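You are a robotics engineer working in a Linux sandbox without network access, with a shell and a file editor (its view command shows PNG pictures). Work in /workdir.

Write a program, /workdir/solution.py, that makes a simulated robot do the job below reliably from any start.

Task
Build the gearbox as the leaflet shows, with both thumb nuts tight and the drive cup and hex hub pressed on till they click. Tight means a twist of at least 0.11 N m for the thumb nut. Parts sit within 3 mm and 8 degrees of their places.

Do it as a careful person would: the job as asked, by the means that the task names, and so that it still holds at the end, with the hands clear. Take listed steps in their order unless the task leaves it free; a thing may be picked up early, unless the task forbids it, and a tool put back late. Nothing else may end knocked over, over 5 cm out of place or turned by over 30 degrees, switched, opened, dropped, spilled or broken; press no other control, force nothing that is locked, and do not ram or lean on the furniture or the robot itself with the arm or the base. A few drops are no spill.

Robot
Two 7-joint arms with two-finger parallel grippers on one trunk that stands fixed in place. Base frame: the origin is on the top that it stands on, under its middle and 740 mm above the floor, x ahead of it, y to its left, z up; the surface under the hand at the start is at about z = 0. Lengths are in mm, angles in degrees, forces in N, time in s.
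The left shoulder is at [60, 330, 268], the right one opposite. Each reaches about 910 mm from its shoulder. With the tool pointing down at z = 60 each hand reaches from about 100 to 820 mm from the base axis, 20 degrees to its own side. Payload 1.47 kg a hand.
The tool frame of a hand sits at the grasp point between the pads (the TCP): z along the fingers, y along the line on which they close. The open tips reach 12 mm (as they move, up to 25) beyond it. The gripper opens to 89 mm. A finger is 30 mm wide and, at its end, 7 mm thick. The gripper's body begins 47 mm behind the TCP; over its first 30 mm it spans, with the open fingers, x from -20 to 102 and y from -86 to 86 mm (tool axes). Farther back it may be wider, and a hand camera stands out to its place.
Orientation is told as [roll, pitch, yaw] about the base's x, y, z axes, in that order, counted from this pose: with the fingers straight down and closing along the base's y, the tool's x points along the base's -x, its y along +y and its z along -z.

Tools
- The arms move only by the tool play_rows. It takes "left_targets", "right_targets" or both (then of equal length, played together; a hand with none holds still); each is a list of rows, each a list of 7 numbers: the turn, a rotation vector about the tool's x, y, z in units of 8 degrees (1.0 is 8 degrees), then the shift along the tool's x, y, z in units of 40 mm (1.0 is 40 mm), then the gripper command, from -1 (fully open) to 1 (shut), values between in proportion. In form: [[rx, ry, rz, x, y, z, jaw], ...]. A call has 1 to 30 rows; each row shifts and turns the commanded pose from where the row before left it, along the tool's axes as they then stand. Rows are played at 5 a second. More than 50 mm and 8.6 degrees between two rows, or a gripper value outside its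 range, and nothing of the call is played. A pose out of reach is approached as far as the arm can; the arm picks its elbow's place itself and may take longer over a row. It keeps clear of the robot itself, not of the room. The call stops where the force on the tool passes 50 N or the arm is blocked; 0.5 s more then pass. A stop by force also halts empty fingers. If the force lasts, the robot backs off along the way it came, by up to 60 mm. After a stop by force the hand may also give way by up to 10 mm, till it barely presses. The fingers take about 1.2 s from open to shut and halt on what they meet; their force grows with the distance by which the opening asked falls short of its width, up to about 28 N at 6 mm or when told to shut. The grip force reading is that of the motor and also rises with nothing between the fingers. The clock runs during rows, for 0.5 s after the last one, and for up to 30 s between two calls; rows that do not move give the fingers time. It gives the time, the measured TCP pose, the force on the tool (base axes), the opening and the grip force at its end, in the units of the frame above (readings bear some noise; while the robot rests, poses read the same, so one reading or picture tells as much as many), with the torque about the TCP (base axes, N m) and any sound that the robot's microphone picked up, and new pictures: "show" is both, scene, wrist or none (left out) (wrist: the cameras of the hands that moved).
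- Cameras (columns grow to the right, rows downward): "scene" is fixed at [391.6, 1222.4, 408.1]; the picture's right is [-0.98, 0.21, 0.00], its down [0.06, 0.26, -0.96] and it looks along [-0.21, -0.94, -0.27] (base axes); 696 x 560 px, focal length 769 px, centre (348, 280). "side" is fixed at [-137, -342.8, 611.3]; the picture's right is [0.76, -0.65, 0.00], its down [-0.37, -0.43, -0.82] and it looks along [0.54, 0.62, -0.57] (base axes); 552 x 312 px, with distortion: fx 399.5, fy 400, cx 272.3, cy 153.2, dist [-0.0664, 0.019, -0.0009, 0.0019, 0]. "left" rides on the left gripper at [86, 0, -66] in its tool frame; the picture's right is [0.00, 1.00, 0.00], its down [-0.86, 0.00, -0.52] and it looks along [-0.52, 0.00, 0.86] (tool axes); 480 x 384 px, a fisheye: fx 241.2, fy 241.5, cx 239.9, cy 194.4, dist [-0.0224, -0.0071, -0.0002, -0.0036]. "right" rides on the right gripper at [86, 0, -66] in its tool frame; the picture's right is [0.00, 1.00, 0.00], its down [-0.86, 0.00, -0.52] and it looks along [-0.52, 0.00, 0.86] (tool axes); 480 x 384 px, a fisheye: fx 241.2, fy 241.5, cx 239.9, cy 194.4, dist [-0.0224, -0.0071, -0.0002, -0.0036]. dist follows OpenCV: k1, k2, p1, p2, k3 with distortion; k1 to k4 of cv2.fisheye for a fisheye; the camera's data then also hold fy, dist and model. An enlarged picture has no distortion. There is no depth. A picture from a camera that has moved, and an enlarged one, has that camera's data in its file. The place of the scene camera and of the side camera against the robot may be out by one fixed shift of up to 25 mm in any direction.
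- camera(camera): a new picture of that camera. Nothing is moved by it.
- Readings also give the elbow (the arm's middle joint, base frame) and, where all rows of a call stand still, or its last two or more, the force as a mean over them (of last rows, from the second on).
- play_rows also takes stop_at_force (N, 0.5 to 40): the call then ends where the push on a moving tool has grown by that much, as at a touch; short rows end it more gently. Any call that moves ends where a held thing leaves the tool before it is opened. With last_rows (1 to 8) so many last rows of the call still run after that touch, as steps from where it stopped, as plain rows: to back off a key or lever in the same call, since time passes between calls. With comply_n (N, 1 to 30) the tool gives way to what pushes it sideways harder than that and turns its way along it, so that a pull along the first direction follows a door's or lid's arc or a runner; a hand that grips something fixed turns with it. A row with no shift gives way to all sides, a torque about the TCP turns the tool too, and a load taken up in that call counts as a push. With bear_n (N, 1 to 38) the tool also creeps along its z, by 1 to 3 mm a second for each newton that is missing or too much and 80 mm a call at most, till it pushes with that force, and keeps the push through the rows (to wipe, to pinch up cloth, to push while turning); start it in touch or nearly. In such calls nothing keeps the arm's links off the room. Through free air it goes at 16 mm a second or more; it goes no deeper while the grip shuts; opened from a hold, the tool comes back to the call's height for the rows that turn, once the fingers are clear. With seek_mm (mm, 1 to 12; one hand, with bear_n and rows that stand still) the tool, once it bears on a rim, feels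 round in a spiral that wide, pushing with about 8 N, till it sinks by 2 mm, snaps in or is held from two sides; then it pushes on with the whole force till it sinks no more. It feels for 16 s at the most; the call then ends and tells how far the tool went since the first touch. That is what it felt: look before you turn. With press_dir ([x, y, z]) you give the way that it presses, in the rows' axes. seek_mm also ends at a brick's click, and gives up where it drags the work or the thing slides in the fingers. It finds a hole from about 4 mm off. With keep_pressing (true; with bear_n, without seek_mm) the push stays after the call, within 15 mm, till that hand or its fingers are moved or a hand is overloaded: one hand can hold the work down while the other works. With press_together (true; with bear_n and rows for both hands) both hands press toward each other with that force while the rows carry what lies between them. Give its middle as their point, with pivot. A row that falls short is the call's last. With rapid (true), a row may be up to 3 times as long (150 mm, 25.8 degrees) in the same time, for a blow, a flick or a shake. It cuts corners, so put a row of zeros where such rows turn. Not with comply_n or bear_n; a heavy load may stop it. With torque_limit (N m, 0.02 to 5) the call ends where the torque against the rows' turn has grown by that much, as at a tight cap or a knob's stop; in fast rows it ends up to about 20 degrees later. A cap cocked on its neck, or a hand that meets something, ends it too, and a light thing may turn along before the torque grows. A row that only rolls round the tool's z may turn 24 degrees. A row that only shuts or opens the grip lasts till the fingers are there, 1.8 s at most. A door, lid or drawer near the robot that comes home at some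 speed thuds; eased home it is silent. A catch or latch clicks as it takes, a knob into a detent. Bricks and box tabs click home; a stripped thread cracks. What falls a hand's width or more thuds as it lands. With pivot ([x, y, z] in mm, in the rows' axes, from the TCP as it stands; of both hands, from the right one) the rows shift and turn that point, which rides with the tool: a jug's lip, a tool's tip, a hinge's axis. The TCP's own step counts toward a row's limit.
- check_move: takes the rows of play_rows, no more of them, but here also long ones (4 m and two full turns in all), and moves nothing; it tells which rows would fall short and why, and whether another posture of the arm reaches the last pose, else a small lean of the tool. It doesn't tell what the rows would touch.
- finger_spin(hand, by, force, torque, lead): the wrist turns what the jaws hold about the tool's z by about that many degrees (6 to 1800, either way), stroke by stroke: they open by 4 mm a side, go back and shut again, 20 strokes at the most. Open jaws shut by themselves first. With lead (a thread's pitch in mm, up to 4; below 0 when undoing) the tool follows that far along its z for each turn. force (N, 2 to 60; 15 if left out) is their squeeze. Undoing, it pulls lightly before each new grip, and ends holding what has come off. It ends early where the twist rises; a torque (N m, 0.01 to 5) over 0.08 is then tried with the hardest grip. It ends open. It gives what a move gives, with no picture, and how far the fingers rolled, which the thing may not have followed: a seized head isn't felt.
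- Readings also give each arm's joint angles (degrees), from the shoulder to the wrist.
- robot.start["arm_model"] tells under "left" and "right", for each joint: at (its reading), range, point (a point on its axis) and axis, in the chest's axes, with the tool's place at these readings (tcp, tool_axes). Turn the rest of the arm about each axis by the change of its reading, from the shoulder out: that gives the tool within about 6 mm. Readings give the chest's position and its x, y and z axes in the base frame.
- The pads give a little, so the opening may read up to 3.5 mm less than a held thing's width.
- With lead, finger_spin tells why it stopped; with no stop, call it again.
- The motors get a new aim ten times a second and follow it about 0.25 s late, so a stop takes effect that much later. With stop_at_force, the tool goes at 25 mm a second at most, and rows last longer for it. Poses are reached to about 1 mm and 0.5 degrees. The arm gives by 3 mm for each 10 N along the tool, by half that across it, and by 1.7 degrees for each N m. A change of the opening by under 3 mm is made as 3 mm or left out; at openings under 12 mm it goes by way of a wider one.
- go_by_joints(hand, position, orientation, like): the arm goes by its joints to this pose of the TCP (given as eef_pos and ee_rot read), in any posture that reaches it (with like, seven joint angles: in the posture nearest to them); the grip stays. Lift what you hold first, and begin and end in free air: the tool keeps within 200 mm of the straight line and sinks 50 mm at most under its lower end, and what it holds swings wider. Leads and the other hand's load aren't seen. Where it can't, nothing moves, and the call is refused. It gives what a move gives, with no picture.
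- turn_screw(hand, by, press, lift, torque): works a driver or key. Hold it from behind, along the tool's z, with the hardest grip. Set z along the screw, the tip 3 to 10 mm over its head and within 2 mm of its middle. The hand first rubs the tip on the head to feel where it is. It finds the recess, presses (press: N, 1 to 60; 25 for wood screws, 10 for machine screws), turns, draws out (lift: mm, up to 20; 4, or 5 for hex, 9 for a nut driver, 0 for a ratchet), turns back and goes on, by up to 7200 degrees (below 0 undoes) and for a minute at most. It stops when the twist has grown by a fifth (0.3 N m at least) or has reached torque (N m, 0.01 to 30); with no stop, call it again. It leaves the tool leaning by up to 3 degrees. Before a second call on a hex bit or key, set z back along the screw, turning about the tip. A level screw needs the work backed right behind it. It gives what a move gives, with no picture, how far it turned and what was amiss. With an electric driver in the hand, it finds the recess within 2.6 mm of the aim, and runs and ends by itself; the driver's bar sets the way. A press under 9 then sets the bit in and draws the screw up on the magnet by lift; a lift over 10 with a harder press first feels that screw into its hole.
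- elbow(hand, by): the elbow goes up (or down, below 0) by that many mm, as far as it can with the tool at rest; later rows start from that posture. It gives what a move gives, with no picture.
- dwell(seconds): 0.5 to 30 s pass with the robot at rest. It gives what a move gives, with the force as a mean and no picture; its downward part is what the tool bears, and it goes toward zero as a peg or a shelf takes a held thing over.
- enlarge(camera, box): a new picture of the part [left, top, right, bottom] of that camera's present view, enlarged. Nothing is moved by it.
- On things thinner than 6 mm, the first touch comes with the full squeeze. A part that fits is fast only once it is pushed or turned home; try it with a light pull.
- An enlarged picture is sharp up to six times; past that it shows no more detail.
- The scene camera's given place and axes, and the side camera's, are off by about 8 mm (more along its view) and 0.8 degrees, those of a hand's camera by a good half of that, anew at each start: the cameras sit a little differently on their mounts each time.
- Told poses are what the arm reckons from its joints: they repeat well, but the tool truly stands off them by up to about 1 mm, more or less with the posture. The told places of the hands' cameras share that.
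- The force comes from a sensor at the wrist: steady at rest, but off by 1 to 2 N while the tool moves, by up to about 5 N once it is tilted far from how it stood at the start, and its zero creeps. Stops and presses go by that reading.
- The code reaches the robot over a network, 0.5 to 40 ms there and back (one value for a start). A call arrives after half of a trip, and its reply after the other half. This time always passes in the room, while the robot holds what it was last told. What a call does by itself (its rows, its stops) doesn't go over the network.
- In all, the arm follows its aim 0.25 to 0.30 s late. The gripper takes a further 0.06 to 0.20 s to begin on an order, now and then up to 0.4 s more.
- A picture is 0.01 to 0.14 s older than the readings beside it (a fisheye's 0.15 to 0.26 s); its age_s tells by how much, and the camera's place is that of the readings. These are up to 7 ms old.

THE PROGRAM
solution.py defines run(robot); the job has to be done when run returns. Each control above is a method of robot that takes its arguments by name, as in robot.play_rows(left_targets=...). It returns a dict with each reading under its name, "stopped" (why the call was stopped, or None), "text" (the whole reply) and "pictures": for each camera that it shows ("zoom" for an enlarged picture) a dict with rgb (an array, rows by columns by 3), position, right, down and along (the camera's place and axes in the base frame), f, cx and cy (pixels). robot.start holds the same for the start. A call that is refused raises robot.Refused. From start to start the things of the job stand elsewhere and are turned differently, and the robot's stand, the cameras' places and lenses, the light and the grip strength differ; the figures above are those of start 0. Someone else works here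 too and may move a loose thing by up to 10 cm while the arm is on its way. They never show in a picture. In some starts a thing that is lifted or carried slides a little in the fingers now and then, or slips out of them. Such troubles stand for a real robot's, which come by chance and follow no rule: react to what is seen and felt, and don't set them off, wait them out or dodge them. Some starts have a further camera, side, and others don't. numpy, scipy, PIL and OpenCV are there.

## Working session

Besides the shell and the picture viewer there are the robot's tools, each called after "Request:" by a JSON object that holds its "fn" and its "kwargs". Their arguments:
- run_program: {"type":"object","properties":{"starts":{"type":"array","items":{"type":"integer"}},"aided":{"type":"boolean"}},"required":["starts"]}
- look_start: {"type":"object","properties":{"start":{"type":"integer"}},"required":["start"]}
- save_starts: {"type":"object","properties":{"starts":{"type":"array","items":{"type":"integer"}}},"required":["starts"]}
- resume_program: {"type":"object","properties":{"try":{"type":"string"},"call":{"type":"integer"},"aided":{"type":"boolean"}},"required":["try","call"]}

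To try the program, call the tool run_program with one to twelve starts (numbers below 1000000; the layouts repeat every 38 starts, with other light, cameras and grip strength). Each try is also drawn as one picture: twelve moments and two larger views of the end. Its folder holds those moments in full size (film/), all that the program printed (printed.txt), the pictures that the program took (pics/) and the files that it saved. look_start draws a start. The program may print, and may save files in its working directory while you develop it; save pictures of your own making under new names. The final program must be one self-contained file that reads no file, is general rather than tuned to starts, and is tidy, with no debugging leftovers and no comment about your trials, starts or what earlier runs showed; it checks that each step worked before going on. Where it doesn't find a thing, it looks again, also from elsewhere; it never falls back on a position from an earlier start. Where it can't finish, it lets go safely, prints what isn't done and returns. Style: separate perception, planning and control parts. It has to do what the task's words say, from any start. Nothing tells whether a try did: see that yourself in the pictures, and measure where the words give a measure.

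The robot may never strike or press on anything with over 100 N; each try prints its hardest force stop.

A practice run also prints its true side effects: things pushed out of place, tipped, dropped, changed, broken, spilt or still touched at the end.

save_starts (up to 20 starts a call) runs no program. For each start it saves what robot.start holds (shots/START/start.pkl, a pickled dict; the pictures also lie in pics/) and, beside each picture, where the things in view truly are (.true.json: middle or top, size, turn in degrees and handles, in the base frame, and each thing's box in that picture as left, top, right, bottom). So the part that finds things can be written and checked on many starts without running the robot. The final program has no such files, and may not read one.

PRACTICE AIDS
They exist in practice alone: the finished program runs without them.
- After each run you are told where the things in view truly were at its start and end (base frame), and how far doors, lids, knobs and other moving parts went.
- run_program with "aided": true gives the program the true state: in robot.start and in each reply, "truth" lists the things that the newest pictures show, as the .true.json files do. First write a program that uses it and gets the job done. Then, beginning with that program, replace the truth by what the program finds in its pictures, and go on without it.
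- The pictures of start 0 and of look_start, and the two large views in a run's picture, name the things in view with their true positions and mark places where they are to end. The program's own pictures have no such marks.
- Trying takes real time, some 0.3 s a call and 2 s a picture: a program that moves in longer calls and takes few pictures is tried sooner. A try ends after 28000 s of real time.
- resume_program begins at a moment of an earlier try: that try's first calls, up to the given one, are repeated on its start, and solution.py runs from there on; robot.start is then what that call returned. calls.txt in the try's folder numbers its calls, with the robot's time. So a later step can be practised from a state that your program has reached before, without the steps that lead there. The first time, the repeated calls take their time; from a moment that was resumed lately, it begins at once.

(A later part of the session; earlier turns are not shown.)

```bash
cd /workdir && cat src/30_eyes.py
```

```text
RESTING = Doubt((4, 4, 0.7), (1, 1, 6))
UNMOVED = Doubt((1.5, 1.5, 0.5), (0.4, 0.4, 2))
ROUGH = Doubt((5, 5, 4), (1.5, 1.5, 6))
ASKEW = Doubt((5, 5, 5), (10, 10, 10))


def in_the_way(obstacles, eye, points):
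    """For each point, whether any of these obstacles stands between it and the eye."""
    along = np.linspace(45, np.linalg.norm(points - eye, axis=1) - 10, 80, axis=1)
    samples = eye + unit(points - eye)[:, None] * along[..., None]
    return np.any([(obstacle.gap(samples, 3) < 3).any(axis=1) for obstacle in obstacles], axis=0)


def guesses_along(kind, eye, point, support, attitudes):
    """Poses in which a part rests at this height, with its heart on the line from the eye to a point."""
    guesses = []
    for tilt, yaw in attitudes:
        resting = kind.resting(tilt, yaw, support * UP)
        heart = apply(resting, kind.heart)
        guesses.append(pose(on_ray(eye, point, heart[2]) - heart) @ resting)
    return guesses


def same_spin(kind, found, guess):
    """The found pose, of a round part turned about its axis to be most like the guess."""
    if not kind.round:
        return found
    return pose(found[:3, 3], turn_onto(guess[:3, 2], found[:3, 2]) @ guess[:3, :3])


def likeliest(kind, seen, guess, eye):
    """The pose of a part in the fingers, from where it is seen and where it was gripped.

    A picture tells the distance of a small part poorly, and a part that is clearly off has slid down, not aside.
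    """
    middle = apply(guess, kind.shape.middle)
    offset, ray = apply(seen, kind.shape.middle) - middle, unit(middle - eye)
    sinking = np.clip(2 * abs(offset @ unit(UP - ray[2] * ray)) - 1.4, 0.3, 3.0)
    slide = (0.3 + np.linalg.norm(offset) / 10) ** 2 * np.eye(3) + sinking ** 2 * np.outer(UP, UP)
    blur = 0.3 ** 2 * np.eye(3) + 1.5 ** 2 * np.outer(ray, ray)
    return pose(slide @ np.linalg.solve(slide + blur, offset) - offset) @ seen


def camera_correction(sightings):
    """How a camera sits off its told place, from views of one thing that stands level on the bench.

    Each sighting is the told pose of the camera, and the thing's pose in the camera's frame.
    """
    seen = sightings[0][0] @ sightings[0][1]
    level = shift(*seen[:2, 3]) @ turn("z", heading(seen[:3, 0]))

    def misses(x):
        thing = level @ nudge(x[6:])
        return np.concatenate(
            [six_of(inverse(thing) @ told @ nudge(x[:6]) @ local) / (0.3, 0.3, 0.7, 0.9, 0.9, 0.2)
             for told, local in sightings] + [x / (4, 4, 7, 0.25, 0.25, 0.3, 99, 99, 0.4, 0.1, 0.1, 99)])

    best = least_squares(misses, np.zeros(12))
    return nudge(best.x[:6]), level @ nudge(best.x[6:]), float(np.abs(best.fun).max())


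class Matcher:
    """Fits a kind of part to one view, in which it has to show at least this share of its colour."""

    def __init__(self, bench, view, kind, blockers, calibrated, colour):
        self.bench, self.view, self.kind, self.blockers = bench, view, kind, blockers
        self.calibrated, self.colour = calibrated, colour
        self.model, self.doubt = bench.model(kind), RESTING if calibrated else ROUGH

    def weighed(self, fit):
        """The fit, marked down if a small part cannot rest there or does not show its colour there."""
        if not self.kind.round:
            return fit
        off_colour = fit.score < CERTAIN and colour_share(self.view, self.kind, fit.pose) < self.colour
        misfit = np.clip(self.bench.misfit(self.kind, fit.pose) - 1, 0, 5)
        return Fit(fit.pose, fit.score / (1 + off_colour + self.bench.buried(self.kind, fit.pose)) - 0.02 * misfit)

    def near(self, guesses, reach, doubt):
        return self.weighed(recognise(self.view, self.model, guesses, reach, doubt, self.blockers))

    def on(self, supports, point, reach, attitudes, doubt):
        """The best fit of the part at one of these heights, with one of these tilts and yaws."""
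        return best_of([self.near(guesses_along(self.model, self.view.eye, point, support, attitudes), reach, doubt)
                        for support in supports])

    def resting(self, point, reach, attitudes):
        if not self.calibrated and len(attitudes) < 10:
            return self.on((-7.0, 0.0, 7.0), point, reach, attitudes, self.doubt)
        return self.on(self.bench.supports(self.kind, self.view.eye, point), point, reach, attitudes, self.doubt)

    def resting_like(self, where, reach, offs=(0,)):
        """The best fit at rest that is much like this pose, give or take these turns."""
        tilt = min(self.model.rests, key=lambda rest: abs(rest - tilt_of(where)))
        yaw = heading(where[:3, 2 if self.model.round else 0])
        attitudes = [(tilt, yaw + off) for off in (offs if tilt % 180 or not self.model.round else (0,))]
        return self.resting(apply(where, self.model.heart), reach, attitudes)

    def askew(self, point, reach):
        attitudes = list(itertools.product(range(12, 180 if self.kind.round else 40, 15), range(0, 360, 18)))
        return self.on(self.bench.supports(self.kind, self.view.eye, point)[:2], point, reach, attitudes, ASKEW)

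    def settled(self, resting, *askew):
        """A fit at rest, unless one that is free to lean and to lie higher is clearly better."""
        best = best_of([resting, *askew])
        if best.score < 0.5 * SURE:
            return resting
        free = fit_shape(self.view, self.model.shape, best.pose, ASKEW, self.blockers, self.model.round)
        free = best_of([self.weighed(free), *askew])
        if free.score > resting.score + 0.04:
            resting = best_of([resting, self.resting_like(free.pose, 1.5)])
        return self.surfaced(free) if free.score > resting.score + 0.08 else resting

    def surfaced(self, fit):
        """The fit, drawn toward the eye if it lies in the bench: a picture tells the distance poorly."""
        sunk = max(0.0, -apply(fit.pose, self.model.shape.hull)[:, 2].min()) * self.calibrated
        heart = apply(fit.pose, self.model.heart)
        return Fit(pose(on_ray(self.view.eye, heart, heart[2] + sunk) - heart) @ fit.pose, fit.score)


class Eyes:
    """The cameras on the hands. What they see is noted on the bench."""

    def __init__(self, robot, arms, bench):
        self.robot, self.arms, self.bench = robot, arms, bench
        self.corrections = {}

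    def view(self, hand, picture):
        return View(picture, self.corrections.get(hand, np.eye(4)))

    def wide(self, hand):
        return self.view(hand, self.robot.camera(camera=hand)["pictures"][hand])

    def close(self, hand, point, radius):
        """An enlarged view of what lies within this radius of a point."""
        arm = self.arms[hand]
        local = apply(inverse(arm.tool @ arm.mount @ self.corrections.get(hand, np.eye(4))), point)
        middle, half = arm.lens.pixels(local), arm.lens.focal[0] * radius / np.linalg.norm(local)
        if not arm.lens.inside(middle, -half / 2):
            raise Failed(f"the {hand} camera does not look that way")
        box = np.clip([middle - half, middle + half], 0, (arm.lens.width, arm.lens.height))
        return self.view(hand, self.robot.enlarge(camera=hand, box=box.ravel().tolist())["pictures"]["zoom"])

    def blockers(self, view, point, radius, but=None):
        """The hands, and the known things that may hide part of what lies round this point."""
        shapes = [each for arm in self.arms.values() for each in arm.shapes()]
        shapes += [(self.bench.model(thing.kind).plain, thing.pose) for thing in self.bench.things if thing is not but]
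        way = unit(point - view.eye)
        return [(shape, where) for shape, where in shapes
                if np.linalg.norm(np.cross(apply(where, shape.middle) - view.eye, way)) < shape.size + radius]

    def matcher(self, hand, view, kind, blockers, colour):
        return Matcher(self.bench, view, kind, blockers, hand in self.corrections, colour)

    # ---- finding things ----

    def find_leaflets(self, hand):
        view = self.wide(hand)
        for leaflet in Chart(view).leaflets():
            same = [distance(leaflet[:3, 3], other[:3, 3]) < LEAFLET_WIDTH / 2 for other in self.bench.leaflets]
            if not any(same):
                self.bench.leaflets.append(leaflet)
            elif abs(leaflet[1, 3] - view.eye[1]) < 290:
                self.bench.leaflets[same.index(True)] = leaflet

    def search(self, hand, kinds, askew=False, least=SURE):
        """Looks from where the hand stands for what is missing of these kinds, and matches at least so well."""
        chart = Chart(self.wide(hand))
        for thing in self.bench.all(BASE) + self.bench.all(COVER):
            chart.discount(apply(thing.pose, self.bench.model(thing.kind).plain.hull))
        for kind in kinds:
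            points = list(on_ray(chart.eye, self.open_spots(chart, kind)[:self.bench.missing(kind) + 3], 10.0))
            if askew and self.bench.base:
                seats = map(self.bench.seat_heart, self.bench.open_seats(kind))
                points = [point for point in seats if chart.view.inside(chart.view.project(point), 30)] + points
            doubtful = []
            for point in points:
                if self.bench.missing(kind):
                    alike = [other for other in KINDS if other.colour is kind.colour and self.bench.missing(other)]
                    thing = self.identify(hand, alike, point, askew)
                    (self.bench.note if thing.score > CERTAIN else doubtful.append)(thing)
            for thing in sorted(doubtful, key=lambda thing: -thing.score):
                near_kit = self.bench.outlying(self.bench.heart(thing)[1]) < 130
                if thing.score > least and near_kit and self.bench.missing(thing.kind):
                    self.bench.note(thing)

    def finds_in(self, hand, seat):
        """Whether a part lies in a seat that was thought empty; if so, notes it."""
        thing = self.identify(hand, [seat.kind], self.bench.seat_heart(seat), True)
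        return thing.score > CERTAIN and self.bench.note(thing)

    def open_spots(self, chart, kind):
        """The chart's spots for this kind that are not accounted for by anything known."""
        spots = chart.spots(self.bench.model(kind)) if self.bench.missing(kind) else np.empty((0, 3))
        spots = spots[self.bench.may_hold_kit(spots[:, 1])]
        known = [Obstacle(thing.kind.plain, thing.pose, -2.0) for thing in self.bench.things
                 if thing.kind.round or thing.kind.colour is kind.colour]
        known += [Obstacle(kind.plain, self.bench.base.pose @ seat.pose(z)) for seat, z in self.bench.built.items()
                  if seat.kind is kind and self.bench.base]
        robot = [each for arm in self.arms.values() for each in (arm.body(), arm.kinematics.stand)]
        spots = spots[:60]
        return spots[~in_the_way(known + robot + self.bench.furniture(), chart.eye, spots)] if len(spots) else spots

    def identify(self, hand, kinds, point, askew):
        """The thing of one of these kinds that best matches what shows near a point."""
        size = max(self.bench.model(kind).shape.size for kind in kinds)
        reach = 9 + size / 4 + 9 * (hand not in self.corrections)
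        radius = max(62, 1.15 * size + reach)
        view = self.close(hand, point, radius)
        blockers = self.blockers(view, point, radius)
        things = []
        for kind in kinds:
            match = self.matcher(hand, view, kind, blockers, 0.4)
            fit = match.resting(point, reach, orientations(match.model, match.model.rests))
            if fit.score > 0.7 * SURE:
                fit = best_of([fit, match.near([fit.pose], reach / 2, match.doubt)])
            fit = match.settled(fit, *([match.askew(point, reach)] if askew and fit.score < SURE else []))
            mere_oblong = kind is BEARING and abs(unit(fit.pose[:3, 3] - view.eye) @ fit.pose[:3, 2]) < 0.2
            things.append(Thing(kind, fit.pose, fit.score / (1 + mere_oblong)))
        return best_of(things)

    # ---- measuring known things ----

    def measure(self, hand, thing):
        """Gives a close view of a known thing, and the best fit near its noted pose."""
        model, heart = self.bench.model(thing.kind), self.bench.heart(thing)
        radius = max(50, model.shape.size + 15)
        view = self.close(hand, heart, radius)
        blockers = self.blockers(view, heart, radius, thing)
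        match = self.matcher(hand, view, thing.kind, blockers, 0.05 if thing.score > CERTAIN else 0.4)
        fit = match.resting_like(thing.pose, 16 if thing.kind is BASE else 12, (0, -5, 5))
        if thing.kind is BASE and match.calibrated:
            level = model.resting(0, heading(thing.pose[:3, 0]), heart * (1, 1, 0))
            unmoved = fit_shape(view, model.shape, level, UNMOVED, blockers)
            fit = unmoved if unmoved.score > fit.score - 0.02 else fit
        leans = min(abs(rest - tilt_of(thing.pose)) for rest in model.rests) > 4
        return view, match.settled(fit, *([match.near([thing.pose], 12, ASKEW)] if leans or fit.score < SURE else []))

    def confirm(self, hand, thing):
        """Notes where a known thing now stands, and tells whether it shows near its noted pose."""
        _, fit = self.measure(hand, thing)
        moved = distance(apply(fit.pose, self.bench.model(thing.kind).heart), self.bench.heart(thing))
        if fit.score > SURE and moved > 7:
            thing.pose = fit.pose
            _, fit = self.measure(hand, thing)
        if fit.score > SURE:
            thing.pose, thing.score = fit.pose, max(thing.score, fit.score)
        return fit.score > SURE

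    def check(self, hand, thing):
        """Makes sure where a known thing stands. If it has gone, looks round for it."""
        if not self.confirm(hand, thing):
            self.bench.forget(thing)
            self.search(hand, [thing.kind])
            raise Lost(f"the {thing.kind.name} is not where it was", self.bench.heart(thing))

    def check_rack(self, hand, rack):
        """Notes where a rack now stands, if it shows anywhere."""
        if not self.confirm(hand, rack):
            self.bench.things.remove(rack)
            self.search(hand, [rack.kind])
            if self.bench.missing(rack.kind):
                self.bench.things.append(rack)

    def check_load(self, hand):
        """Gives the pose in which the part lies in the fingers, or None if it does not show there."""
        arm = self.arms[hand]
        model, hold = arm.load.model, arm.load.hold
        guess = arm.tool @ inverse(hold.tool)
        view = self.close(hand, apply(guess, model.shape.middle), max(42, model.shape.size + 10))
        blockers = hand_shapes(arm.tool, hold.width)
        pads = arm.tool @ shift(z=tip_reach(hold.width) - 6)
        across = arm.tool[:3, 1]
        upward = unit(np.cross(across, apply(guess, model.shape.middle) - view.eye))
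        doubt = Doubt((1.5, 1, 1.5), (0.7, 3, 0.7), np.column_stack([upward, across, np.cross(upward, across)]))
        fits = []
        for swings, slides in (((0,), (0,)), (range(-36, 37, 6), (0, 6)), (range(-72, 73, 8), (3, 12))):
            if best_of(fits + [Fit(guess, 0.0)]).score < CERTAIN:
                fits += [recognise(view, model, [shift(z=-slide) @ pads @ turn("y", swing) @ inverse(pads) @ guess
                                                 for swing in swings], 4 + 2 * (len(swings) > 1), doubt, blockers)
                         for slide in slides]
        fit = best_of(fits)
        if fits[0].score > max(SURE, fit.score - 0.04 - 0.003 * angle_between(fit.pose[:3, 2], guess[:3, 2])):
            fit = fits[0]
        return likeliest(model, same_spin(model, fit.pose, guess), guess, view.eye) if fit.score > SURE else None

    def seated_height(self, hand, seat):
        """The height at which the part that is noted in this seat stands there, or None if it doesn't."""
        base, noted = self.bench.base, self.bench.built[seat]
        guess = base.pose @ seat.pose(noted)
        middle = apply(guess, seat.kind.shape.middle)
        view = self.close(hand, middle, max(45, seat.kind.shape.size + 12))
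        blockers = self.blockers(view, middle, 20, base) + [(self.bench.stack(without=seat), base.pose)]
        across = unit(np.cross(middle - view.eye, UP))
        sliding = Doubt((3, 0.6, 0.3), (3, 1.5, 1.5), np.column_stack([UP, across, np.cross(UP, across)]))
        fit = recognise(view, seat.kind, [guess], 7, sliding, blockers)
        found = inverse(base.pose) @ fit.pose
        centred = np.hypot(*(apply(found, seat.kind.heart) - apply(seat.pose(), seat.kind.heart))[:2]) < 2.0
        return found[2, 3] if fit.score > 0.8 * SURE and centred and tilt_of(found) < 6 else None

    # ---- the cameras' own places ----

    def sight_base(self, hand):
        """One sighting of the base: the view, the fitted pose, and what may hide a part of it."""
        view, fit = self.measure(hand, self.bench.base)
        return (view, fit.pose, self.blockers(view, fit.pose[:3, 3], 80, self.bench.base)) if fit.score > SURE else None

    def calibrate(self, hand, sightings):
        """Works out how the camera sits on its mount, and where the base stands."""
        views, poses, blockers = zip(*sightings)
        for _ in range(3):
            fits = [recognise(view, self.bench.assembly, [guess], 3, ROUGH, hiding)
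                    for view, guess, hiding in zip(views, poses, blockers)]
            correction, base, miss = camera_correction([(view.told, inverse(view.pose) @ fit.pose)
                                                        for view, fit in zip(views, fits)])
            poses = [base] * len(views)
            for view in views:
                view.pose = view.told @ correction
        if miss > 5:
            raise Lost("the views of the base do not agree", base[:3, 3])
        self.corrections[hand], self.bench.base.pose = correction, base
```

```bash
cd /workdir && cat src/60_job.py
```

```text
# ======================================================================================
# The job
# ======================================================================================

STRAIGHT_UP = (shift(z=LIFT),)
GROPES = ((), polygon(4, 1.3), polygon(6, 2.2))


class Job:
    """Builds the gearbox step by step. A step tells whether it is seen to be done, and is tried till it is."""

    def __init__(self, robot):
        self.bench = Bench()
        self.arms = {hand: Arm(robot, hand) for hand in HANDS}
        self.eyes = Eyes(robot, self.arms, self.bench)
        self.planner = Planner(self.arms, self.bench)
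        self.lost_near = None
        self.steps = [("find the kit", self.survey), ("bring the base within both hands' reach", self.place_base)]
        for seat in SEATS:
            self.steps.append((f"fit the {seat.name}", partial(self.install, seat)))
            if seat in NUTS:
                self.steps.append((f"tighten the {seat.name}", partial(self.tighten, seat)))
            if seat in CAPS:
                self.steps.append((f"press the {seat.name} home", partial(self.press, seat)))

    def run(self):
        while self.steps and self.attempt(*self.steps[0]):
            del self.steps[0]
        self.attempt("take the hands away", self.withdraw)
        print("Not done: " + "; ".join(name for name, _ in self.steps) if self.steps else "The gearbox is built.")

    def attempt(self, name, step):
        """Tries a step till it has worked, and learns from each try that has not."""
        self.planner.forgive()
        for _ in range(14):
            try:
                self.free_hands()
                if step():
                    return True
            except Failed as failure:
                print(f"{name}: {failure}")
                self.lost_near = failure.near if isinstance(failure, Lost) else None
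                if isinstance(failure, Balked):
                    self.planner.shun(failure.hand, failure.tool, failure.joints)
        return False

    # ---- getting about ----

    def go(self, hand, posture, alone=True):
        if alone:
            self.park(other_hand(hand))
        if not is_near(self.arms[hand].tool, posture.tool, 1.5, 1):
            route = self.planner.route(hand, posture)
            if not route:
                raise Balked(f"there is no free route for the {hand} arm", hand, posture.tool)
            self.arms[hand].follow(route)

    def park(self, hand):
        self.go(hand, self.planner.parking(hand), alone=False)

    def free_hands(self):
        """Lets go of whatever a step that went wrong has left in the hands, and lifts them."""
        for arm in sorted(self.arms.values(), key=lambda arm: -arm.tool[2, 3]):
            if arm.way_out:
                if not arm.load:
                    arm.set_fingers(max(arm.opening, min(arm.width + 7, OPEN), 16))
                arm.back_out()
            if arm.load:
                self.set_down(arm)

    def withdraw(self):
        for hand in HANDS:
            self.park(hand)
        return True

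    # ---- finding things ----

    def survey(self):
        for arm in sorted(self.arms.values(), key=lambda arm: abs(arm.tool[1, 3])):
            if not self.bench.base:
                arm.move(shift(z=max(0, 370 - arm.tool[2, 3])) @ arm.tool, step=20, settle=True)
                self.go(arm.hand, self.planner.overview(arm.hand), alone=False)
        for hand in HANDS:
            if not self.bench.base:
                self.eyes.find_leaflets(hand)
        for hand in HANDS:
            self.eyes.search(hand, [BASE])
        self.find(BASE)
        for hand in sorted(HANDS, key=lambda hand: -self.planner.base_distance(hand)):
            if self.planner.base_distance(hand) < 620:
                self.calibrate(hand)
        if not self.eyes.corrections:
            raise Failed("neither camera gets near the base")
        for hand in sorted(self.eyes.corrections, key=self.planner.base_distance):
            if any(map(self.bench.missing, KINDS)):
                self.go(hand, self.planner.overview(hand))
                self.eyes.find_leaflets(hand)
                self.eyes.search(hand, KINDS, least=CERTAIN)
        self.bench.note_span()
        self.look_round(KINDS, 6)
        return True

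    def calibrate(self, hand):
        """Works out how the hand's camera sits on its mount, from three views of the base."""
        sightings, eyes = [], []
        for reach in (270, 185, 225, 250, 205):
            _, posture = self.planner.lookout([hand], self.bench.heart(self.bench.base), reach, eyes)
            if posture and len(sightings) < 3:
                self.go(hand, posture)
                eyes.append(self.arms[hand].eye)
                sightings += filter(None, [self.eyes.sight_base(hand)])
        if len(sightings) >= 2:
            self.eyes.calibrate(hand, sightings)
            self.planner.hands = list(self.eyes.corrections)
        elif len(eyes) >= 3:
            self.bench.things.remove(self.bench.base)
            raise Failed("the base is not where it was seen")

    def find(self, kind):
        """Makes sure that the place of a part of this kind is known."""
        self.look_round([kind], 14)
        if not self.bench.all(kind):
            raise Failed(f"the {kind.name} is nowhere to be seen")

    def look_round(self, kinds, most):
        """Looks for what is missing of these kinds from one place after another."""
        hands = [arm.hand for arm in self.arms.values() if arm.load] or self.planner.hands
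        eyes = []
        for count, (target, reach) in enumerate(self.planner.search_targets(self.lost_near)[:most]):
            if not any(map(self.bench.missing, kinds)):
                break
            hand, posture = self.planner.lookout(hands, target, reach, eyes)
            if posture:
                self.go(hand, posture)
                eyes.append(self.arms[hand].eye)
                self.eyes.search(hand, kinds, askew=count > 0 and len(kinds) == 1)
                if self.bench.span:
                    self.bench.note_span()

    # ---- carrying parts ----

    def take(self, kind, choose):
        """Takes a part of this kind in the way that choose picks, after a close look; gives the arm."""
        self.find(kind)
        things, seen_by = self.bench.all(kind), []
        for _ in range(6):
            transfer = (seen_by and choose(things, seen_by[-1:])) or choose(things, self.planner.hands)
            if not transfer:
                if things == self.bench.all(kind):
                    self.free(things[0])
                raise Lost(f"the {kind.name} was hemmed in", self.bench.heart(things[0]))
            arm, things = self.arms[transfer.take.hand], [transfer.thing]
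            if seen_by[-1:] == [arm.hand] and is_near(arm.tool, transfer.take.above.tool, 25, 20):
                break
            arm.set_fingers(transfer.take.opening)
            self.go(arm.hand, transfer.take.above)
            if seen_by[-2:] == [arm.hand] * 2:
                break
            self.examine(arm.hand, transfer.thing)
            seen_by.append(arm.hand)
        else:
            raise Failed(f"the {kind.name} looks different each time")
        self.close_on(transfer.take, transfer.hold.width, f"the {kind.name}")
        hold = replace(transfer.hold, tool=transfer.hold.tool @ inverse(transfer.take.at.tool) @ arm.tool)
        arm.load = Load(kind, self.bench.model(kind), hold)
        self.bench.things.remove(transfer.thing)
        arm.back_out()
        return arm

    def examine(self, hand, thing):
        for rack in self.bench.near(thing, RACK_DEPTHS):
            self.eyes.check_rack(hand, rack)
        self.eyes.check(hand, thing)

    def free(self, thing):
        """Has another look at a part that the fingers cannot get round, and then makes room round it."""
        before = thing.pose
        hand, posture = self.planner.lookout(self.planner.hands, self.bench.heart(thing), 200,
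                                             [arm.eye for arm in self.arms.values()])
        if posture:
            self.go(hand, posture)
            self.examine(hand, thing)
        if distance(before[:3, 3], thing.pose[:3, 3]) > 3:
            return
        if not any(map(self.shove, [thing] + self.bench.near(thing, (COVER, BASE)))):
            raise Failed(f"neither hand can get at the {thing.kind.name}")

    def shove(self, thing):
        """Slides a thing away from its neighbours with the shut fingers, and tells whether there was a way."""
        stop, push = self.planner.shove(thing)
        if stop:
            arm = self.arms[stop.hand]
            arm.set_fingers(0)
            self.go(arm.hand, stop.above)
            if arm.enter(stop):
                back = pose(-6 * unit(push[:3, 3]))
                arm.way_out = [back, shift(z=LIFT) @ back]
                arm.move(push @ stop.at.tool, step=5, stop_at_force=6)
                thing.pose = back @ arm.tool @ inverse(stop.at.tool) @ thing.pose
            arm.back_out()
            self.eyes.check(arm.hand, thing)
        return bool(stop)

    def close_on(self, stop, width, what):
        """Comes down to a stop and shuts the fingers on something of this width."""
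        arm = self.arms[stop.hand]
        arm.set_fingers(stop.opening)
        if not arm.enter(stop):
            raise Balked(f"the fingers met something on the way to {what}", stop.hand, stop.at.tool)
        arm.set_fingers(0)
        if not arm.grips(width):
            raise Balked(f"the fingers shut to {arm.width} mm on {what}", stop.hand, stop.at.tool)

    def check_load(self, arm):
        """Measures how the part lies in the fingers."""
        seen = self.eyes.check_load(arm.hand)
        if seen is None:
            raise Failed(f"the {arm.load.kind.name} does not show in the fingers")
        arm.load.hold = replace(arm.load.hold, tool=inverse(seen) @ arm.tool)

    def let_go(self, arm, opening):
        arm.load, arm.way_out = None, STRAIGHT_UP
        arm.set_fingers(opening)
        arm.back_out()

    def set_down(self, arm, goals=NO_POSES):
        """Sets the part in the hand down, on its way to these poses."""
        load = arm.load
        stop = self.planner.way_down(arm.hand, load, goals)
        self.go(arm.hand, stop.above)
        arm.move(stop.above.tool, shift(z=8) @ stop.at.tool, step=5, stop_at_force=4)
        arm.feel(shift(z=-2) @ stop.at.tool, 3)
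        self.bench.things.append(Thing(load.kind, arm.tool @ inverse(load.hold.tool)))
        self.let_go(arm, stop.opening)

    def place_base(self):
        """Makes sure that the base stands where both hands can work on it and both cameras have seen it."""
        self.find(BASE)
        if not self.planner.suits(self.bench.base.pose):
            self.move_base()
            return False
        for hand in set(HANDS) - set(self.eyes.corrections):
            self.calibrate(hand)
        return len(self.eyes.corrections) == len(HANDS)

    def move_base(self):
        places = self.planner.better_places()
        arm = self.take(BASE, partial(self.planner.way_to, places))
        self.set_down(arm, places)
        self.eyes.check(arm.hand, self.bench.base)
        for hand in (arm.hand, other_hand(arm.hand)):
            self.calibrate(hand)

    # ---- fitting parts ----

    def install(self, seat):
        """Brings a part to its seat; where one grip will not do, sets it down on the way."""
        self.find(BASE)
        if seat in self.bench.built:
            return self.inspect(seat)
        self.find(seat.kind)
        if self.bench.adopt(seat):
            return self.inspect(seat)
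        if not self.planner.can_fit(seat, self.bench.base.pose):
            self.move_base()
            return False
        arm = self.take(seat.kind, partial(self.planner.way_to, self.planner.seat_goals(seat)))
        for asides in GROPES:
            stop = self.line_up(arm, seat)
            if not stop or (len(asides) and seat.kind.count > 1 and self.eyes.finds_in(arm.hand, seat)):
                break
            if self.lower(arm, seat, stop, asides):
                self.bench.build(seat, seat.home)
                self.let_go(arm, stop.opening)
                return self.inspect(seat, arm.hand)
            print(f"the {seat.name} did not go in")
            self.planner.shun(arm.hand, stop.at.tool)
            arm.move(stop.above.tool, step=20, settle=True)
        self.set_down(arm, self.planner.seat_goals(seat))
        return False

    def line_up(self, arm, seat):
        """Measures the part and its seat from close above; gives the stop, or None if there is none."""
        def plan():
            return self.planner.nearest(self.planner.leaves(arm.hand, arm.load.hold, self.planner.seat_goals(seat)))

        stop = plan()
        for _ in range(4):
            if not stop:
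                break
            self.go(arm.hand, self.planner.vantage(stop, 70 * (seat is LID)))
            self.check_load(arm)
            try:
                self.eyes.check(arm.hand, self.bench.base)
            except Lost as lost:
                self.planner.shun(arm.hand, stop.at.tool)
                self.lost_near = lost.near
                self.find(BASE)
                stop = plan()
                continue
            earlier, stop = stop, plan()
            if stop and is_near(earlier.above.tool, stop.above.tool, 20, 16):
                return stop
        return None

    def lower(self, arm, seat, stop, asides):
        """Lowers the part into its seat, or else this far beside it; tells whether it went in far enough."""
        def tool_at(height, aside=(0, 0)):
            return shift(*aside, height - seat.release) @ stop.at.tool

        if not is_near(arm.tool, stop.above.tool, 20, 16):
            arm.move(stop.above.tool, step=20)
        arm.move(stop.above.tool, tool_at(seat.meet + 3), step=5, stop_at_force=min(seat.force, 6))
        free = arm.push
        for aside in ((0, 0), *asides):
            if any(aside):
                arm.move(tool_at(seat.meet + 3, aside), step=5)
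            for harder in (0, 2, 4)[:2 if any(aside) else 3]:
                arm.feel(tool_at(seat.lowest, aside), seat.force + harder)
                if arm.tool[2, 3] < tool_at(seat.enough)[2, 3]:
                    if seat in CAPS:
                        arm.ease(free)
                    return True
        return False

    def inspect(self, seat, hand=None):
        """Looks whether the part stands in its seat, if need be from other sides."""
        eyes = []
        for _ in range(3):
            if not hand:
                hand, posture = self.planner.lookout(HANDS, self.bench.seat_heart(seat), 190, eyes)
                if not posture:
                    break
                self.go(hand, posture)
            self.eyes.check(hand, self.bench.base)
            height = self.eyes.seated_height(hand, seat)
            if height is not None and height < seat.highest:
                if seat in NUTS + CAPS:
                    self.bench.build(seat, height)
                return True
            eyes.append(self.arms[hand].eye)
            hand = None
        self.bench.build(seat, None)
        raise Lost(f"the {seat.name} does not stand in its place", self.bench.heart(self.bench.base))

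    # ---- the thumb nuts ----

    def tighten(self, seat):
        """One hand holds the gearbox by its other end while the other turns the nut down."""
        self.find(BASE)
        if seat not in self.bench.built:
            self.install(seat)
            return False
        plan = self.planner.tightening(seat, self.bench.base.pose, self.bench.built)
        if not plan:
            self.move_base()
            return False
        holder, spinner = self.arms[plan.holder.hand], self.arms[plan.spinner.hand]
        before = self.bench.base.pose
        holder.set_fingers(plan.holder.opening)
        self.go(holder.hand, plan.holder.above)
        self.eyes.check(holder.hand, self.bench.base)
        if not is_near(before, self.bench.base.pose, 4, 3):
            return False
        self.close_on(carried(plan.holder, before, self.bench.base.pose), plan.width, "the gearbox")
        spinner.set_fingers(NUT_OPENING)
        self.go(spinner.hand, plan.spinner.above, alone=False)
        self.eyes.check(spinner.hand, self.bench.base)
        start = plan.spinner.at.tool.copy()
        start[:2, 3] = apply(self.bench.base.pose, (seat.x, 0, NUT_GRIP_HEIGHT))[:2]
        stop = replace(plan.spinner, at=Posture(start, plan.spinner.at.joints),
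                       above=Posture(shift(z=LIFT) @ start, plan.spinner.above.joints))
        self.run_down(stop, plan.arc)
        self.bench.build(seat, NUT_SEATED)
        self.let_go(spinner, NUT_OPENING)
        self.park(spinner.hand)
        self.let_go(holder, plan.holder.opening)
        return self.inspect(seat, holder.hand) and self.bench.built[seat] < NUT_SEATED + 1.5

    def run_down(self, stop, arc):
        """Turns a nut in quick strokes till it bears, and then slowly till it is tight."""
        arm = self.arms[stop.hand]
        self.close_on(stop, NUT_WIDTH, "the thumb nut")
        for _ in range(int(3600 / arc)):
            if arm.stroke(arc, NUT_OPENING, torque_limit=0.1) and self.nip_up(stop, arc):
                return
            if not arm.grips(NUT_WIDTH):
                raise Failed(f"the fingers shut to {arm.width} mm on the thumb nut")
        raise Failed("the nut turns on and on")

    def nip_up(self, stop, arc):
        """Turns a nut by small steps till it has twice resisted enough; gives up if it still runs freely."""
        arm, twists = self.arms[stop.hand], []
        for surplus in (1.28, 1.2, 1.12):
            zero = self.grip_anew(stop, arc)
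            for _ in range(7):
                arm.play(rolls(8, 4.1) + [STILL])
                twists.append(arm.twist - zero)
                if sum(twist >= surplus * NUT_TWIST for twist in twists) >= 2:
                    return True
            if max(twists) < 0.4 * NUT_TWIST:
                self.grip_anew(stop, arc)
                return False
        raise Failed(f"the fingers slip on the nut at {max(twists):.2f} N m")

    def grip_anew(self, stop, arc):
        """Goes back to the start of a stroke and grips the nut; gives the twist that the empty hand reads."""
        arm = self.arms[stop.hand]
        arm.set_fingers(NUT_OPENING)
        zero = arm.twist
        turned = wrap(heading((inverse(stop.at.tool) @ arm.aim)[:, 0]) - arc / 2) + arc / 2
        arm.play(rolls(-turned, 23.9))
        arm.move(stop.at.tool)
        zero = (zero + arm.twist) / 2
        arm.set_fingers(0)
        return zero

    # ---- the drive cup and the hex hub ----

    def press(self, seat):
        """Presses a cap down its shaft with the shut fingertips, till it clicks."""
        self.find(BASE)
        if seat not in self.bench.built:
            self.install(seat)
            return False
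        stop = self.planner.pressing(seat)
        arm = self.arms[stop.hand]
        arm.set_fingers(0)
        self.go(arm.hand, stop.above)
        self.eyes.check(arm.hand, self.bench.base)
        stop = self.planner.pressing(seat)
        if stop.hand != arm.hand or not is_near(arm.tool, stop.above.tool, 20, 16):
            return False
        snaps, arm.way_out = arm.snaps, STRAIGHT_UP
        if not arm.move(stop.above.tool, shift(z=15) @ stop.at.tool, step=5, stop_at_force=4):
            arm.feel(shift(z=-1) @ stop.at.tool, 4)
        for force in (15, 19, 25, 35):
            if arm.snaps == snaps:
                arm.bear(force)
        foot = arm.tool[2, 3] - tip_reach(0) - seat.kind.shape.hull[:, 2].max()
        arm.let_up()
        arm.set_fingers(40)
        self.bench.build(seat, max(foot, CAP_PRESSED))
        return self.inspect(seat, arm.hand) and abs(foot - CAP_PRESSED) < 2.2


def carried(stop, before, now):
    """The stop, moved along with a thing that has gone from one pose to another."""
    motion = now @ inverse(before)
    return replace(stop, at=Posture(motion @ stop.at.tool, stop.at.joints),
                   above=Posture(motion @ stop.above.tool, stop.above.joints))


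def run(robot):
    Job(robot).run()
```

```bash
cd /workdir && sed -n 1,330p src/40_plan.py
```

```text
# ======================================================================================
# Planning: holds, postures and routes
# ======================================================================================

LIFT = 75.0
MOST_TILT = 61.0
DROPS = (0.0, 5.0, 11.0)
CORNERS = (0, -12, 12)
NUT_GRIP_HEIGHT, NUT_OPENING = 55.0, 22.0
NO_POSES = np.empty((0, 4, 4))
SPINS = np.array([turn("z", angle) for angle in range(0, 360, 15)])


@dataclass(frozen=True, eq=False)
class Hold:
    """How a part lies in the hand: the tool's pose in the part's frame, and the width gripped."""
    tool: np.ndarray
    width: float
    cost: float = 0.0


@dataclass(eq=False)
class Posture:
    tool: np.ndarray
    joints: np.ndarray


@dataclass(eq=False)
class Stop:
    """Where a hand works on a part, with the posture above from which it comes, at the last straight down."""
    hand: str
    at: Posture
    above: Posture
    opening: float
    cost: float
    straight: float

    @property
    def way_in(self):
        return self.above.tool, shift(z=min(self.straight, LIFT / 2)) @ self.at.tool, self.at.tool

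    @property
    def way_out(self):
        """The shifts by which the hand leaves again."""
        return [tool @ inverse(self.at.tool) for tool in self.way_in[1::-1]]


@dataclass(eq=False)
class Transfer:
    thing: Thing
    hold: Hold
    take: Stop
    cost: float


@dataclass(eq=False)
class Tightening:
    """One hand holds the gearbox; the other rolls through an arc, starting at its stop."""
    holder: Stop
    width: float
    spinner: Stop
    arc: float
    cost: float


def other_hand(hand):
    return HANDS[hand == HANDS[0]]


def upright_tool(shoulder, bearing, radius, height):
    """The tool pointing down at this bearing and radius from a shoulder, with its camera outward."""
    return shift(*shoulder[:2], height) @ turn("z", bearing) @ shift(radius) @ leaning(180)


def pad_pose(width, tilt, corner, yaw=0.0):
    """The tool's pose when a point near the end of its pads lies at the origin."""
    return leaning(yaw, tilt) @ shift(-corner, 0, 4 - tip_reach(width))


@cache
def holds_of(kind):
    """The ways to grip a part firmly, without a finger or the hand's body running into it."""
    holds = []
    tilts = range(-165, 181, 15) if kind.round else range(-60, 61, 15)
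    for section, tilt, corner in itertools.product(kind.sections, tilts, CORNERS):
        axis = upright_line((section.x, 0), section.foot, section.top, 0.25)[:, :3]
        for (rank, height), yaw in itertools.product(enumerate(section.heights), section.yaws):
            tool = shift(section.x, 0, height) @ pad_pose(section.width, tilt, corner, yaw)
            x, _, z = apply(inverse(tool), axis).T
            within = tip_reach(section.width) - z
            touch = 0.25 * np.sum((np.abs(x) <= PAD_HALF_WIDTH) & (within >= 0) & (within <= PAD_LENGTH))
            if touch >= 3.5:
                on_edge = corner != 0 and abs(wrap(tilt, 180)) < 30
                holds.append(Hold(tool, section.width, section.cost + 0.25 * rank + on_edge + 2 / touch))
    if kind in (CUP, HUB, NUT, BEARING):
        length = kind.shape.hull[:, 2].max()
        holds += [Hold(shift(z=length / 2) @ turn("y", 90) @ pad_pose(length, tilt, corner, yaw), length, 1.5)
                  for tilt, corner, yaw in itertools.product(range(-60, 31, 15), CORNERS, (90, 270))]
    return [hold for hold in holds if hold_room(kind, hold) > -0.7]


def hold_room(kind, hold):
    """The least gap between a part and the hand that holds it, however a round part is spun."""
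    balls = hand_balls(hold.width).at(SPINS[:4 if kind.round else 1] @ hold.tool)
    return (kind.plain.gap(balls.centres) - balls.radii).min()


def turns_of(kind, where, step=12):
    """The poses that a part at this pose cannot be told from, as far as gripping it goes.

    Of a part that lies or leans, they are so many spins apart; by default the fingers close on the level.
    """
    if not kind.round:
        return where[None]
    axis = where[:3, 2]
    if abs(axis[2]) > 0.98:
        level = np.diag([1.0, np.sign(axis[2]), np.sign(axis[2])])
        return pose(where[:3, 3], turn_onto(level[2], axis) @ level) @ SPINS
    across = unit(np.cross(UP, axis))
    return pose(where[:3, 3], np.column_stack([np.cross(across, axis), across, axis])) @ SPINS[::step]


def slid(way, length):
    """Shifts at close steps along a straight way."""
    return np.array([pose(each * way) for each in np.linspace(0, length, int(length / 3) + 2)])


def lifted(tools, lift, straight):
    """The tools raised by lift. Above the height straight they also draw back from where they point."""
    moved = tools.copy()
    moved[:, :3, 3] += lift * UP - 1.1 * max(lift - straight, 0) * unit(tools[:, :3, 2] * (1, 1, 0))
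    return moved


def leans_of(tools):
    return np.degrees(np.arccos(np.clip(-tools[:, 2, 2], -1, 1)))


def lean_cost(leans):
    return (leans / 45) ** 2 + np.clip((leans - 5) / 25, 0, 0.4)


def ranked_holds(kind, starts, goals):
    """The holds with which the tool stays upright enough at both ends, each with its least cost."""
    ranked = []
    for hold in holds_of(kind):
        leans = np.array([leans_of(poses @ hold.tool).min(initial=180) for poses in (starts, goals)])
        if leans.max() <= MOST_TILT:
            ranked.append((hold.cost + lean_cost(leans).sum(), hold))
    return sorted(ranked, key=lambda entry: entry[0])


def leeway(balls, obstacles, most=12):
    """For each placing of the balls: how many margins they keep from the top and each obstacle."""
    gaps = [balls.centres[..., 2]]
    for obstacle in obstacles:
        gaps.append(obstacle.gap(balls.centres, balls.radii + most * balls.margins))
    return np.array([((gap - balls.radii) / balls.margins).min(axis=-1) for gap in gaps])


def crowding(leeways):
    """The cost of coming this near to things; infinite where a margin is not kept."""
    return np.where(leeways.min(axis=0) >= 1, np.sum(1 / np.clip(leeways, 1, 12) - 1 / 12, axis=0), np.inf)


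def effort(joints, goal):
    return float(np.abs((goal - joints) * (1, 1, 1, 1, 0.6, 0.6, 0.4)).max()) / 150


def cheapest(options):
    return min(options, key=lambda option: option.cost, default=None)


class Planner:
    """Finds postures and routes that keep the arms clear of the bench's things and of each other."""

    def __init__(self, arms, bench):
        self.arms, self.bench = arms, bench
        self.hands = list(HANDS)
        self.forgive()

    # ---- the room ----

    def fixtures(self):
        """What does not move, with the room round each arm's stand that the robot itself keeps out of."""
        stands = [each for arm in self.arms.values() for each in (arm.kinematics.stand, arm.kinematics.guard)]
        return self.bench.furniture() + self.bench.unknown() + stands

    def obstacles(self, hand, *without):
        """What is in this hand's way once the other is parked."""
        other = other_hand(hand)
        parked = self.parking(other)
        return (self.fixtures() + self.bench.loose(*without)
                + [self.arms[other].kinematics.body(parked.joints, parked.tool, OPEN)])

    def arm_leeway(self, hand, joints, balls, obstacles):
        """The leeway of the forearm, and that of the hand's balls from their own upper arm."""
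        kinematics = self.arms[hand].kinematics
        upper, fore = kinematics.links(joints)
        apart = np.linalg.norm(balls.centres[:, :, None] - upper.centres[:, None], axis=3)
        own = (apart - LINK_RADIUS - balls.radii[:, None]).min(axis=(1, 2)) / 5
        barred = [np.linalg.norm(fore.centres[:, 0] - wrist, axis=1) / 25 for wrist in self.barred[hand]]
        return np.vstack([leeway(fore, [each for each in obstacles if each is not kinematics.stand]), own, *barred])

    def postures(self, hand, tools, balls, obstacles, seeds=None):
        """The joint angles for these tool poses, and their costs."""
        kinematics = self.arms[hand].kinematics
        joints, solved = kinematics.solve(tools, seeds)
        placed = balls.at(tools)
        cost = (crowding(leeway(placed, obstacles)) + crowding(self.arm_leeway(hand, joints, placed, obstacles))
                + 8 / (np.abs(kinematics.slack(joints)) + 10) + np.maximum(20 - np.abs(joints[:, 5]), 0) / 10
                + np.minimum(np.abs(joints[:, 2]) / 5, 2)
                + np.maximum(np.abs(joints[:, 0]) - 65, 0) / 10)
        offs = np.abs(tools[:, None] - np.reshape(self.shunned[hand], (-1, 4, 4))) / (0.4, 0.4, 0.4, 25)
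        near, same = ((offs.max(axis=(2, 3)) < share).sum(axis=1) for share in (1, 0.35))
        return joints, np.where(solved & (same < 2), cost + 3 * near, np.inf)

    def shun(self, hand, tool, refused=None):
        """Makes later plans avoid a pose, and keep the wrist from where these refused joints would have it."""
        if refused is None:
            self.shunned[hand].append(tool)
        else:
            self.barred[hand].append(self.arms[hand].kinematics.links(refused)[1].centres[0, 0])

    def forgive(self):
        self.shunned, self.barred = ({hand: [] for hand in HANDS} for _ in range(2))

    def parking(self, hand):
        """A posture high up and to the arm's own side, where it is out of the other's way."""
        shoulder = self.arms[hand].kinematics.shoulder
        tools = np.array([upright_tool(shoulder, bearing * np.sign(shoulder[1]), 330, 350)
                          for bearing in (60, 40, 20, 0, -15)])
        joints, cost = self.postures(hand, tools, hand_balls(OPEN), self.fixtures())
        best = np.argmax(np.r_[np.isfinite(cost[:-1]), True])
        return Posture(tools[best], joints[best])

    # ---- looking ----

    def overview(self, hand):
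        """A posture from which the camera sees the bench in front of its arm, up to the leaflets."""
        kinematics = self.arms[hand].kinematics
        side = np.sign(kinematics.shoulder[1])
        kit = self.bench.heart(self.bench.base)[1] * side if self.bench.base else 290
        tool = shift(400, side * np.clip(kit, 60, 290), 370) @ leaning(180)
        return Posture(tool, kinematics.solve(tool[None])[0][0])

    def base_distance(self, hand):
        return distance(self.bench.base.pose[:2, 3], self.arms[hand].kinematics.shoulder[:2])

    def search_targets(self, near):
        """Points at which to look for a missing part, each with the distance to look from."""
        low, high = self.bench.span or (-300, 300)
        ys = np.linspace(low + 40, high - 40, int(max(high - low, 0) / 260) + 2)
        grid = [np.array([x, y, 0.0]) for x in (140, 400) for y in ys]
        if near is None:
            return [(point, reach) for reach in (400, 330, 440) for point in grid]
        grid.sort(key=lambda point: distance(point, near))
        return ([(near * (1, 1, 0), reach) for reach in (290, 230, 400)]
                + [(point, reach) for reach in (400, 330) for point in grid])

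    def lookout(self, hands, target, reach, earlier=()):
        """A hand and a posture from which its camera sees the target, unlike the earlier eyes."""
        options = []
        for hand in hands:
            arm, obstacles = self.arms[hand], self.obstacles(hand)
            yaws, leans = np.array(list(itertools.product(range(0, 360, 20), (0, -20, 18)))).T
            back = pose(-apply(arm.mount, (0, 0, reach)))
            tools = np.array([pose(target) @ leaning(yaw, lean) @ back for yaw, lean in zip(yaws, leans)])
            joints, costs = self.postures(hand, tools, arm.balls(), obstacles)
            screens = self.bench.furniture() + [each.kinematics.stand for each in self.arms.values()] + obstacles[-1:]
            for k in np.flatnonzero(np.isfinite(costs)):
                eye = (tools[k] @ arm.mount)[:3, 3]
                novelty = min([angle_between(eye - target, other - target) for other in earlier] + [50])
                cost = costs[k] + abs(leans[k]) / 30 + effort(arm.joints, joints[k]) - novelty / 10
                if not in_the_way(screens, eye, target[None])[0]:
                    options.append((cost, hand, Posture(tools[k], joints[k])))
        for _, hand, posture in sorted(options, key=lambda option: option[0])[:6]:
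            if self.route(hand, posture, self.obstacles(hand)):
                return hand, posture
        return None, None

    def vantage(self, stop, aside=0.0):
        """A posture near the one above a stop, from which the camera sees the place past the load."""
        above = stop.above.tool
        back = pose(above[:3, 2] * (1, 1, 0) * LIFT / above[2, 2] * (above[2, 0] < -0.3))
        tools = np.array([back @ above @ shift(0, side) for side in (aside, -aside)])
        joints, cost = self.postures(stop.hand, tools, self.arms[stop.hand].balls(), self.obstacles(stop.hand),
                                     [stop.above.joints] * 2)
        best = cost.argmin()
        return Posture(tools[best], joints[best]) if np.isfinite(cost[best]) else stop.above

    # ---- taking and leaving parts ----

    def stops(self, hand, tools, width, opening, obstacles, straight=LIFT):
        """Those of these tool poses that the hand can come down to, from this height straight down."""
        balls = hand_balls(opening, width)
        tools = tools[leans_of(tools) <= MOST_TILT + 3]
        for lift in (0, min(straight, 7), 12, 20, 32, 50):
            if len(tools):
                tools = tools[leeway(balls.at(lifted(tools, lift, straight)), obstacles).min(axis=0) >= 1]
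        if not len(tools):
            return []
        raised = lifted(tools, LIFT, straight)
        joints, cost = self.postures(hand, tools, balls, obstacles)
        above, cost_above = self.postures(hand, raised, balls, obstacles, joints)
        cost += 0.3 * cost_above + lean_cost(leans_of(tools)) + 2 * np.maximum(-tools[:, 2, 0] - 0.5, 0)
        smooth = (np.abs(above - joints) < (70, 40, 70, 40, 40, 40, 40)).all(axis=1)
        return [Stop(hand, Posture(tools[k], joints[k]), Posture(raised[k], above[k]), opening, cost[k], straight)
                for k in np.flatnonzero(np.isfinite(cost) & smooth)]

    def takes(self, hand, thing, hold):
        """The stops at which the hand gets this hold, with nothing else between its fingers."""
        tools, obstacles = turns_of(thing.kind, thing.pose, 1) @ hold.tool, self.obstacles(hand)
        tools = tools[leeway(hand_balls(hold.width).at(tools), self.bench.loose(thing)).min(axis=0) >= 0.5]
        for straight, (rank, play) in itertools.product(self.straights(thing), enumerate((12, 7))):
            if stops := self.stops(hand, tools, hold.width, hold.width + play, obstacles, straight):
                return [replace(stop, cost=stop.cost + 0.5 * rank) for stop in stops]
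        return []

    def straights(self, thing):
        """How far to go straight up from a thing. Beside an arm's stand, just enough to lift it off its rack."""
        heart = self.bench.heart(thing)
        if min(arm.kinematics.guard.gap(heart[None], np.inf)[0] for arm in self.arms.values()) > 70:
            return [LIFT]
        return [LIFT, max([0.0] + [RACK_DEPTHS[rack.kind] for rack in self.bench.near(thing, RACK_DEPTHS)])]

    def leaves(self, hand, hold, goals, *without):
        return self.stops(hand, goals @ hold.tool, hold.width, max(hold.width + 7, 16), self.obstacles(hand, *without))

    def nearest(self, stops):
```

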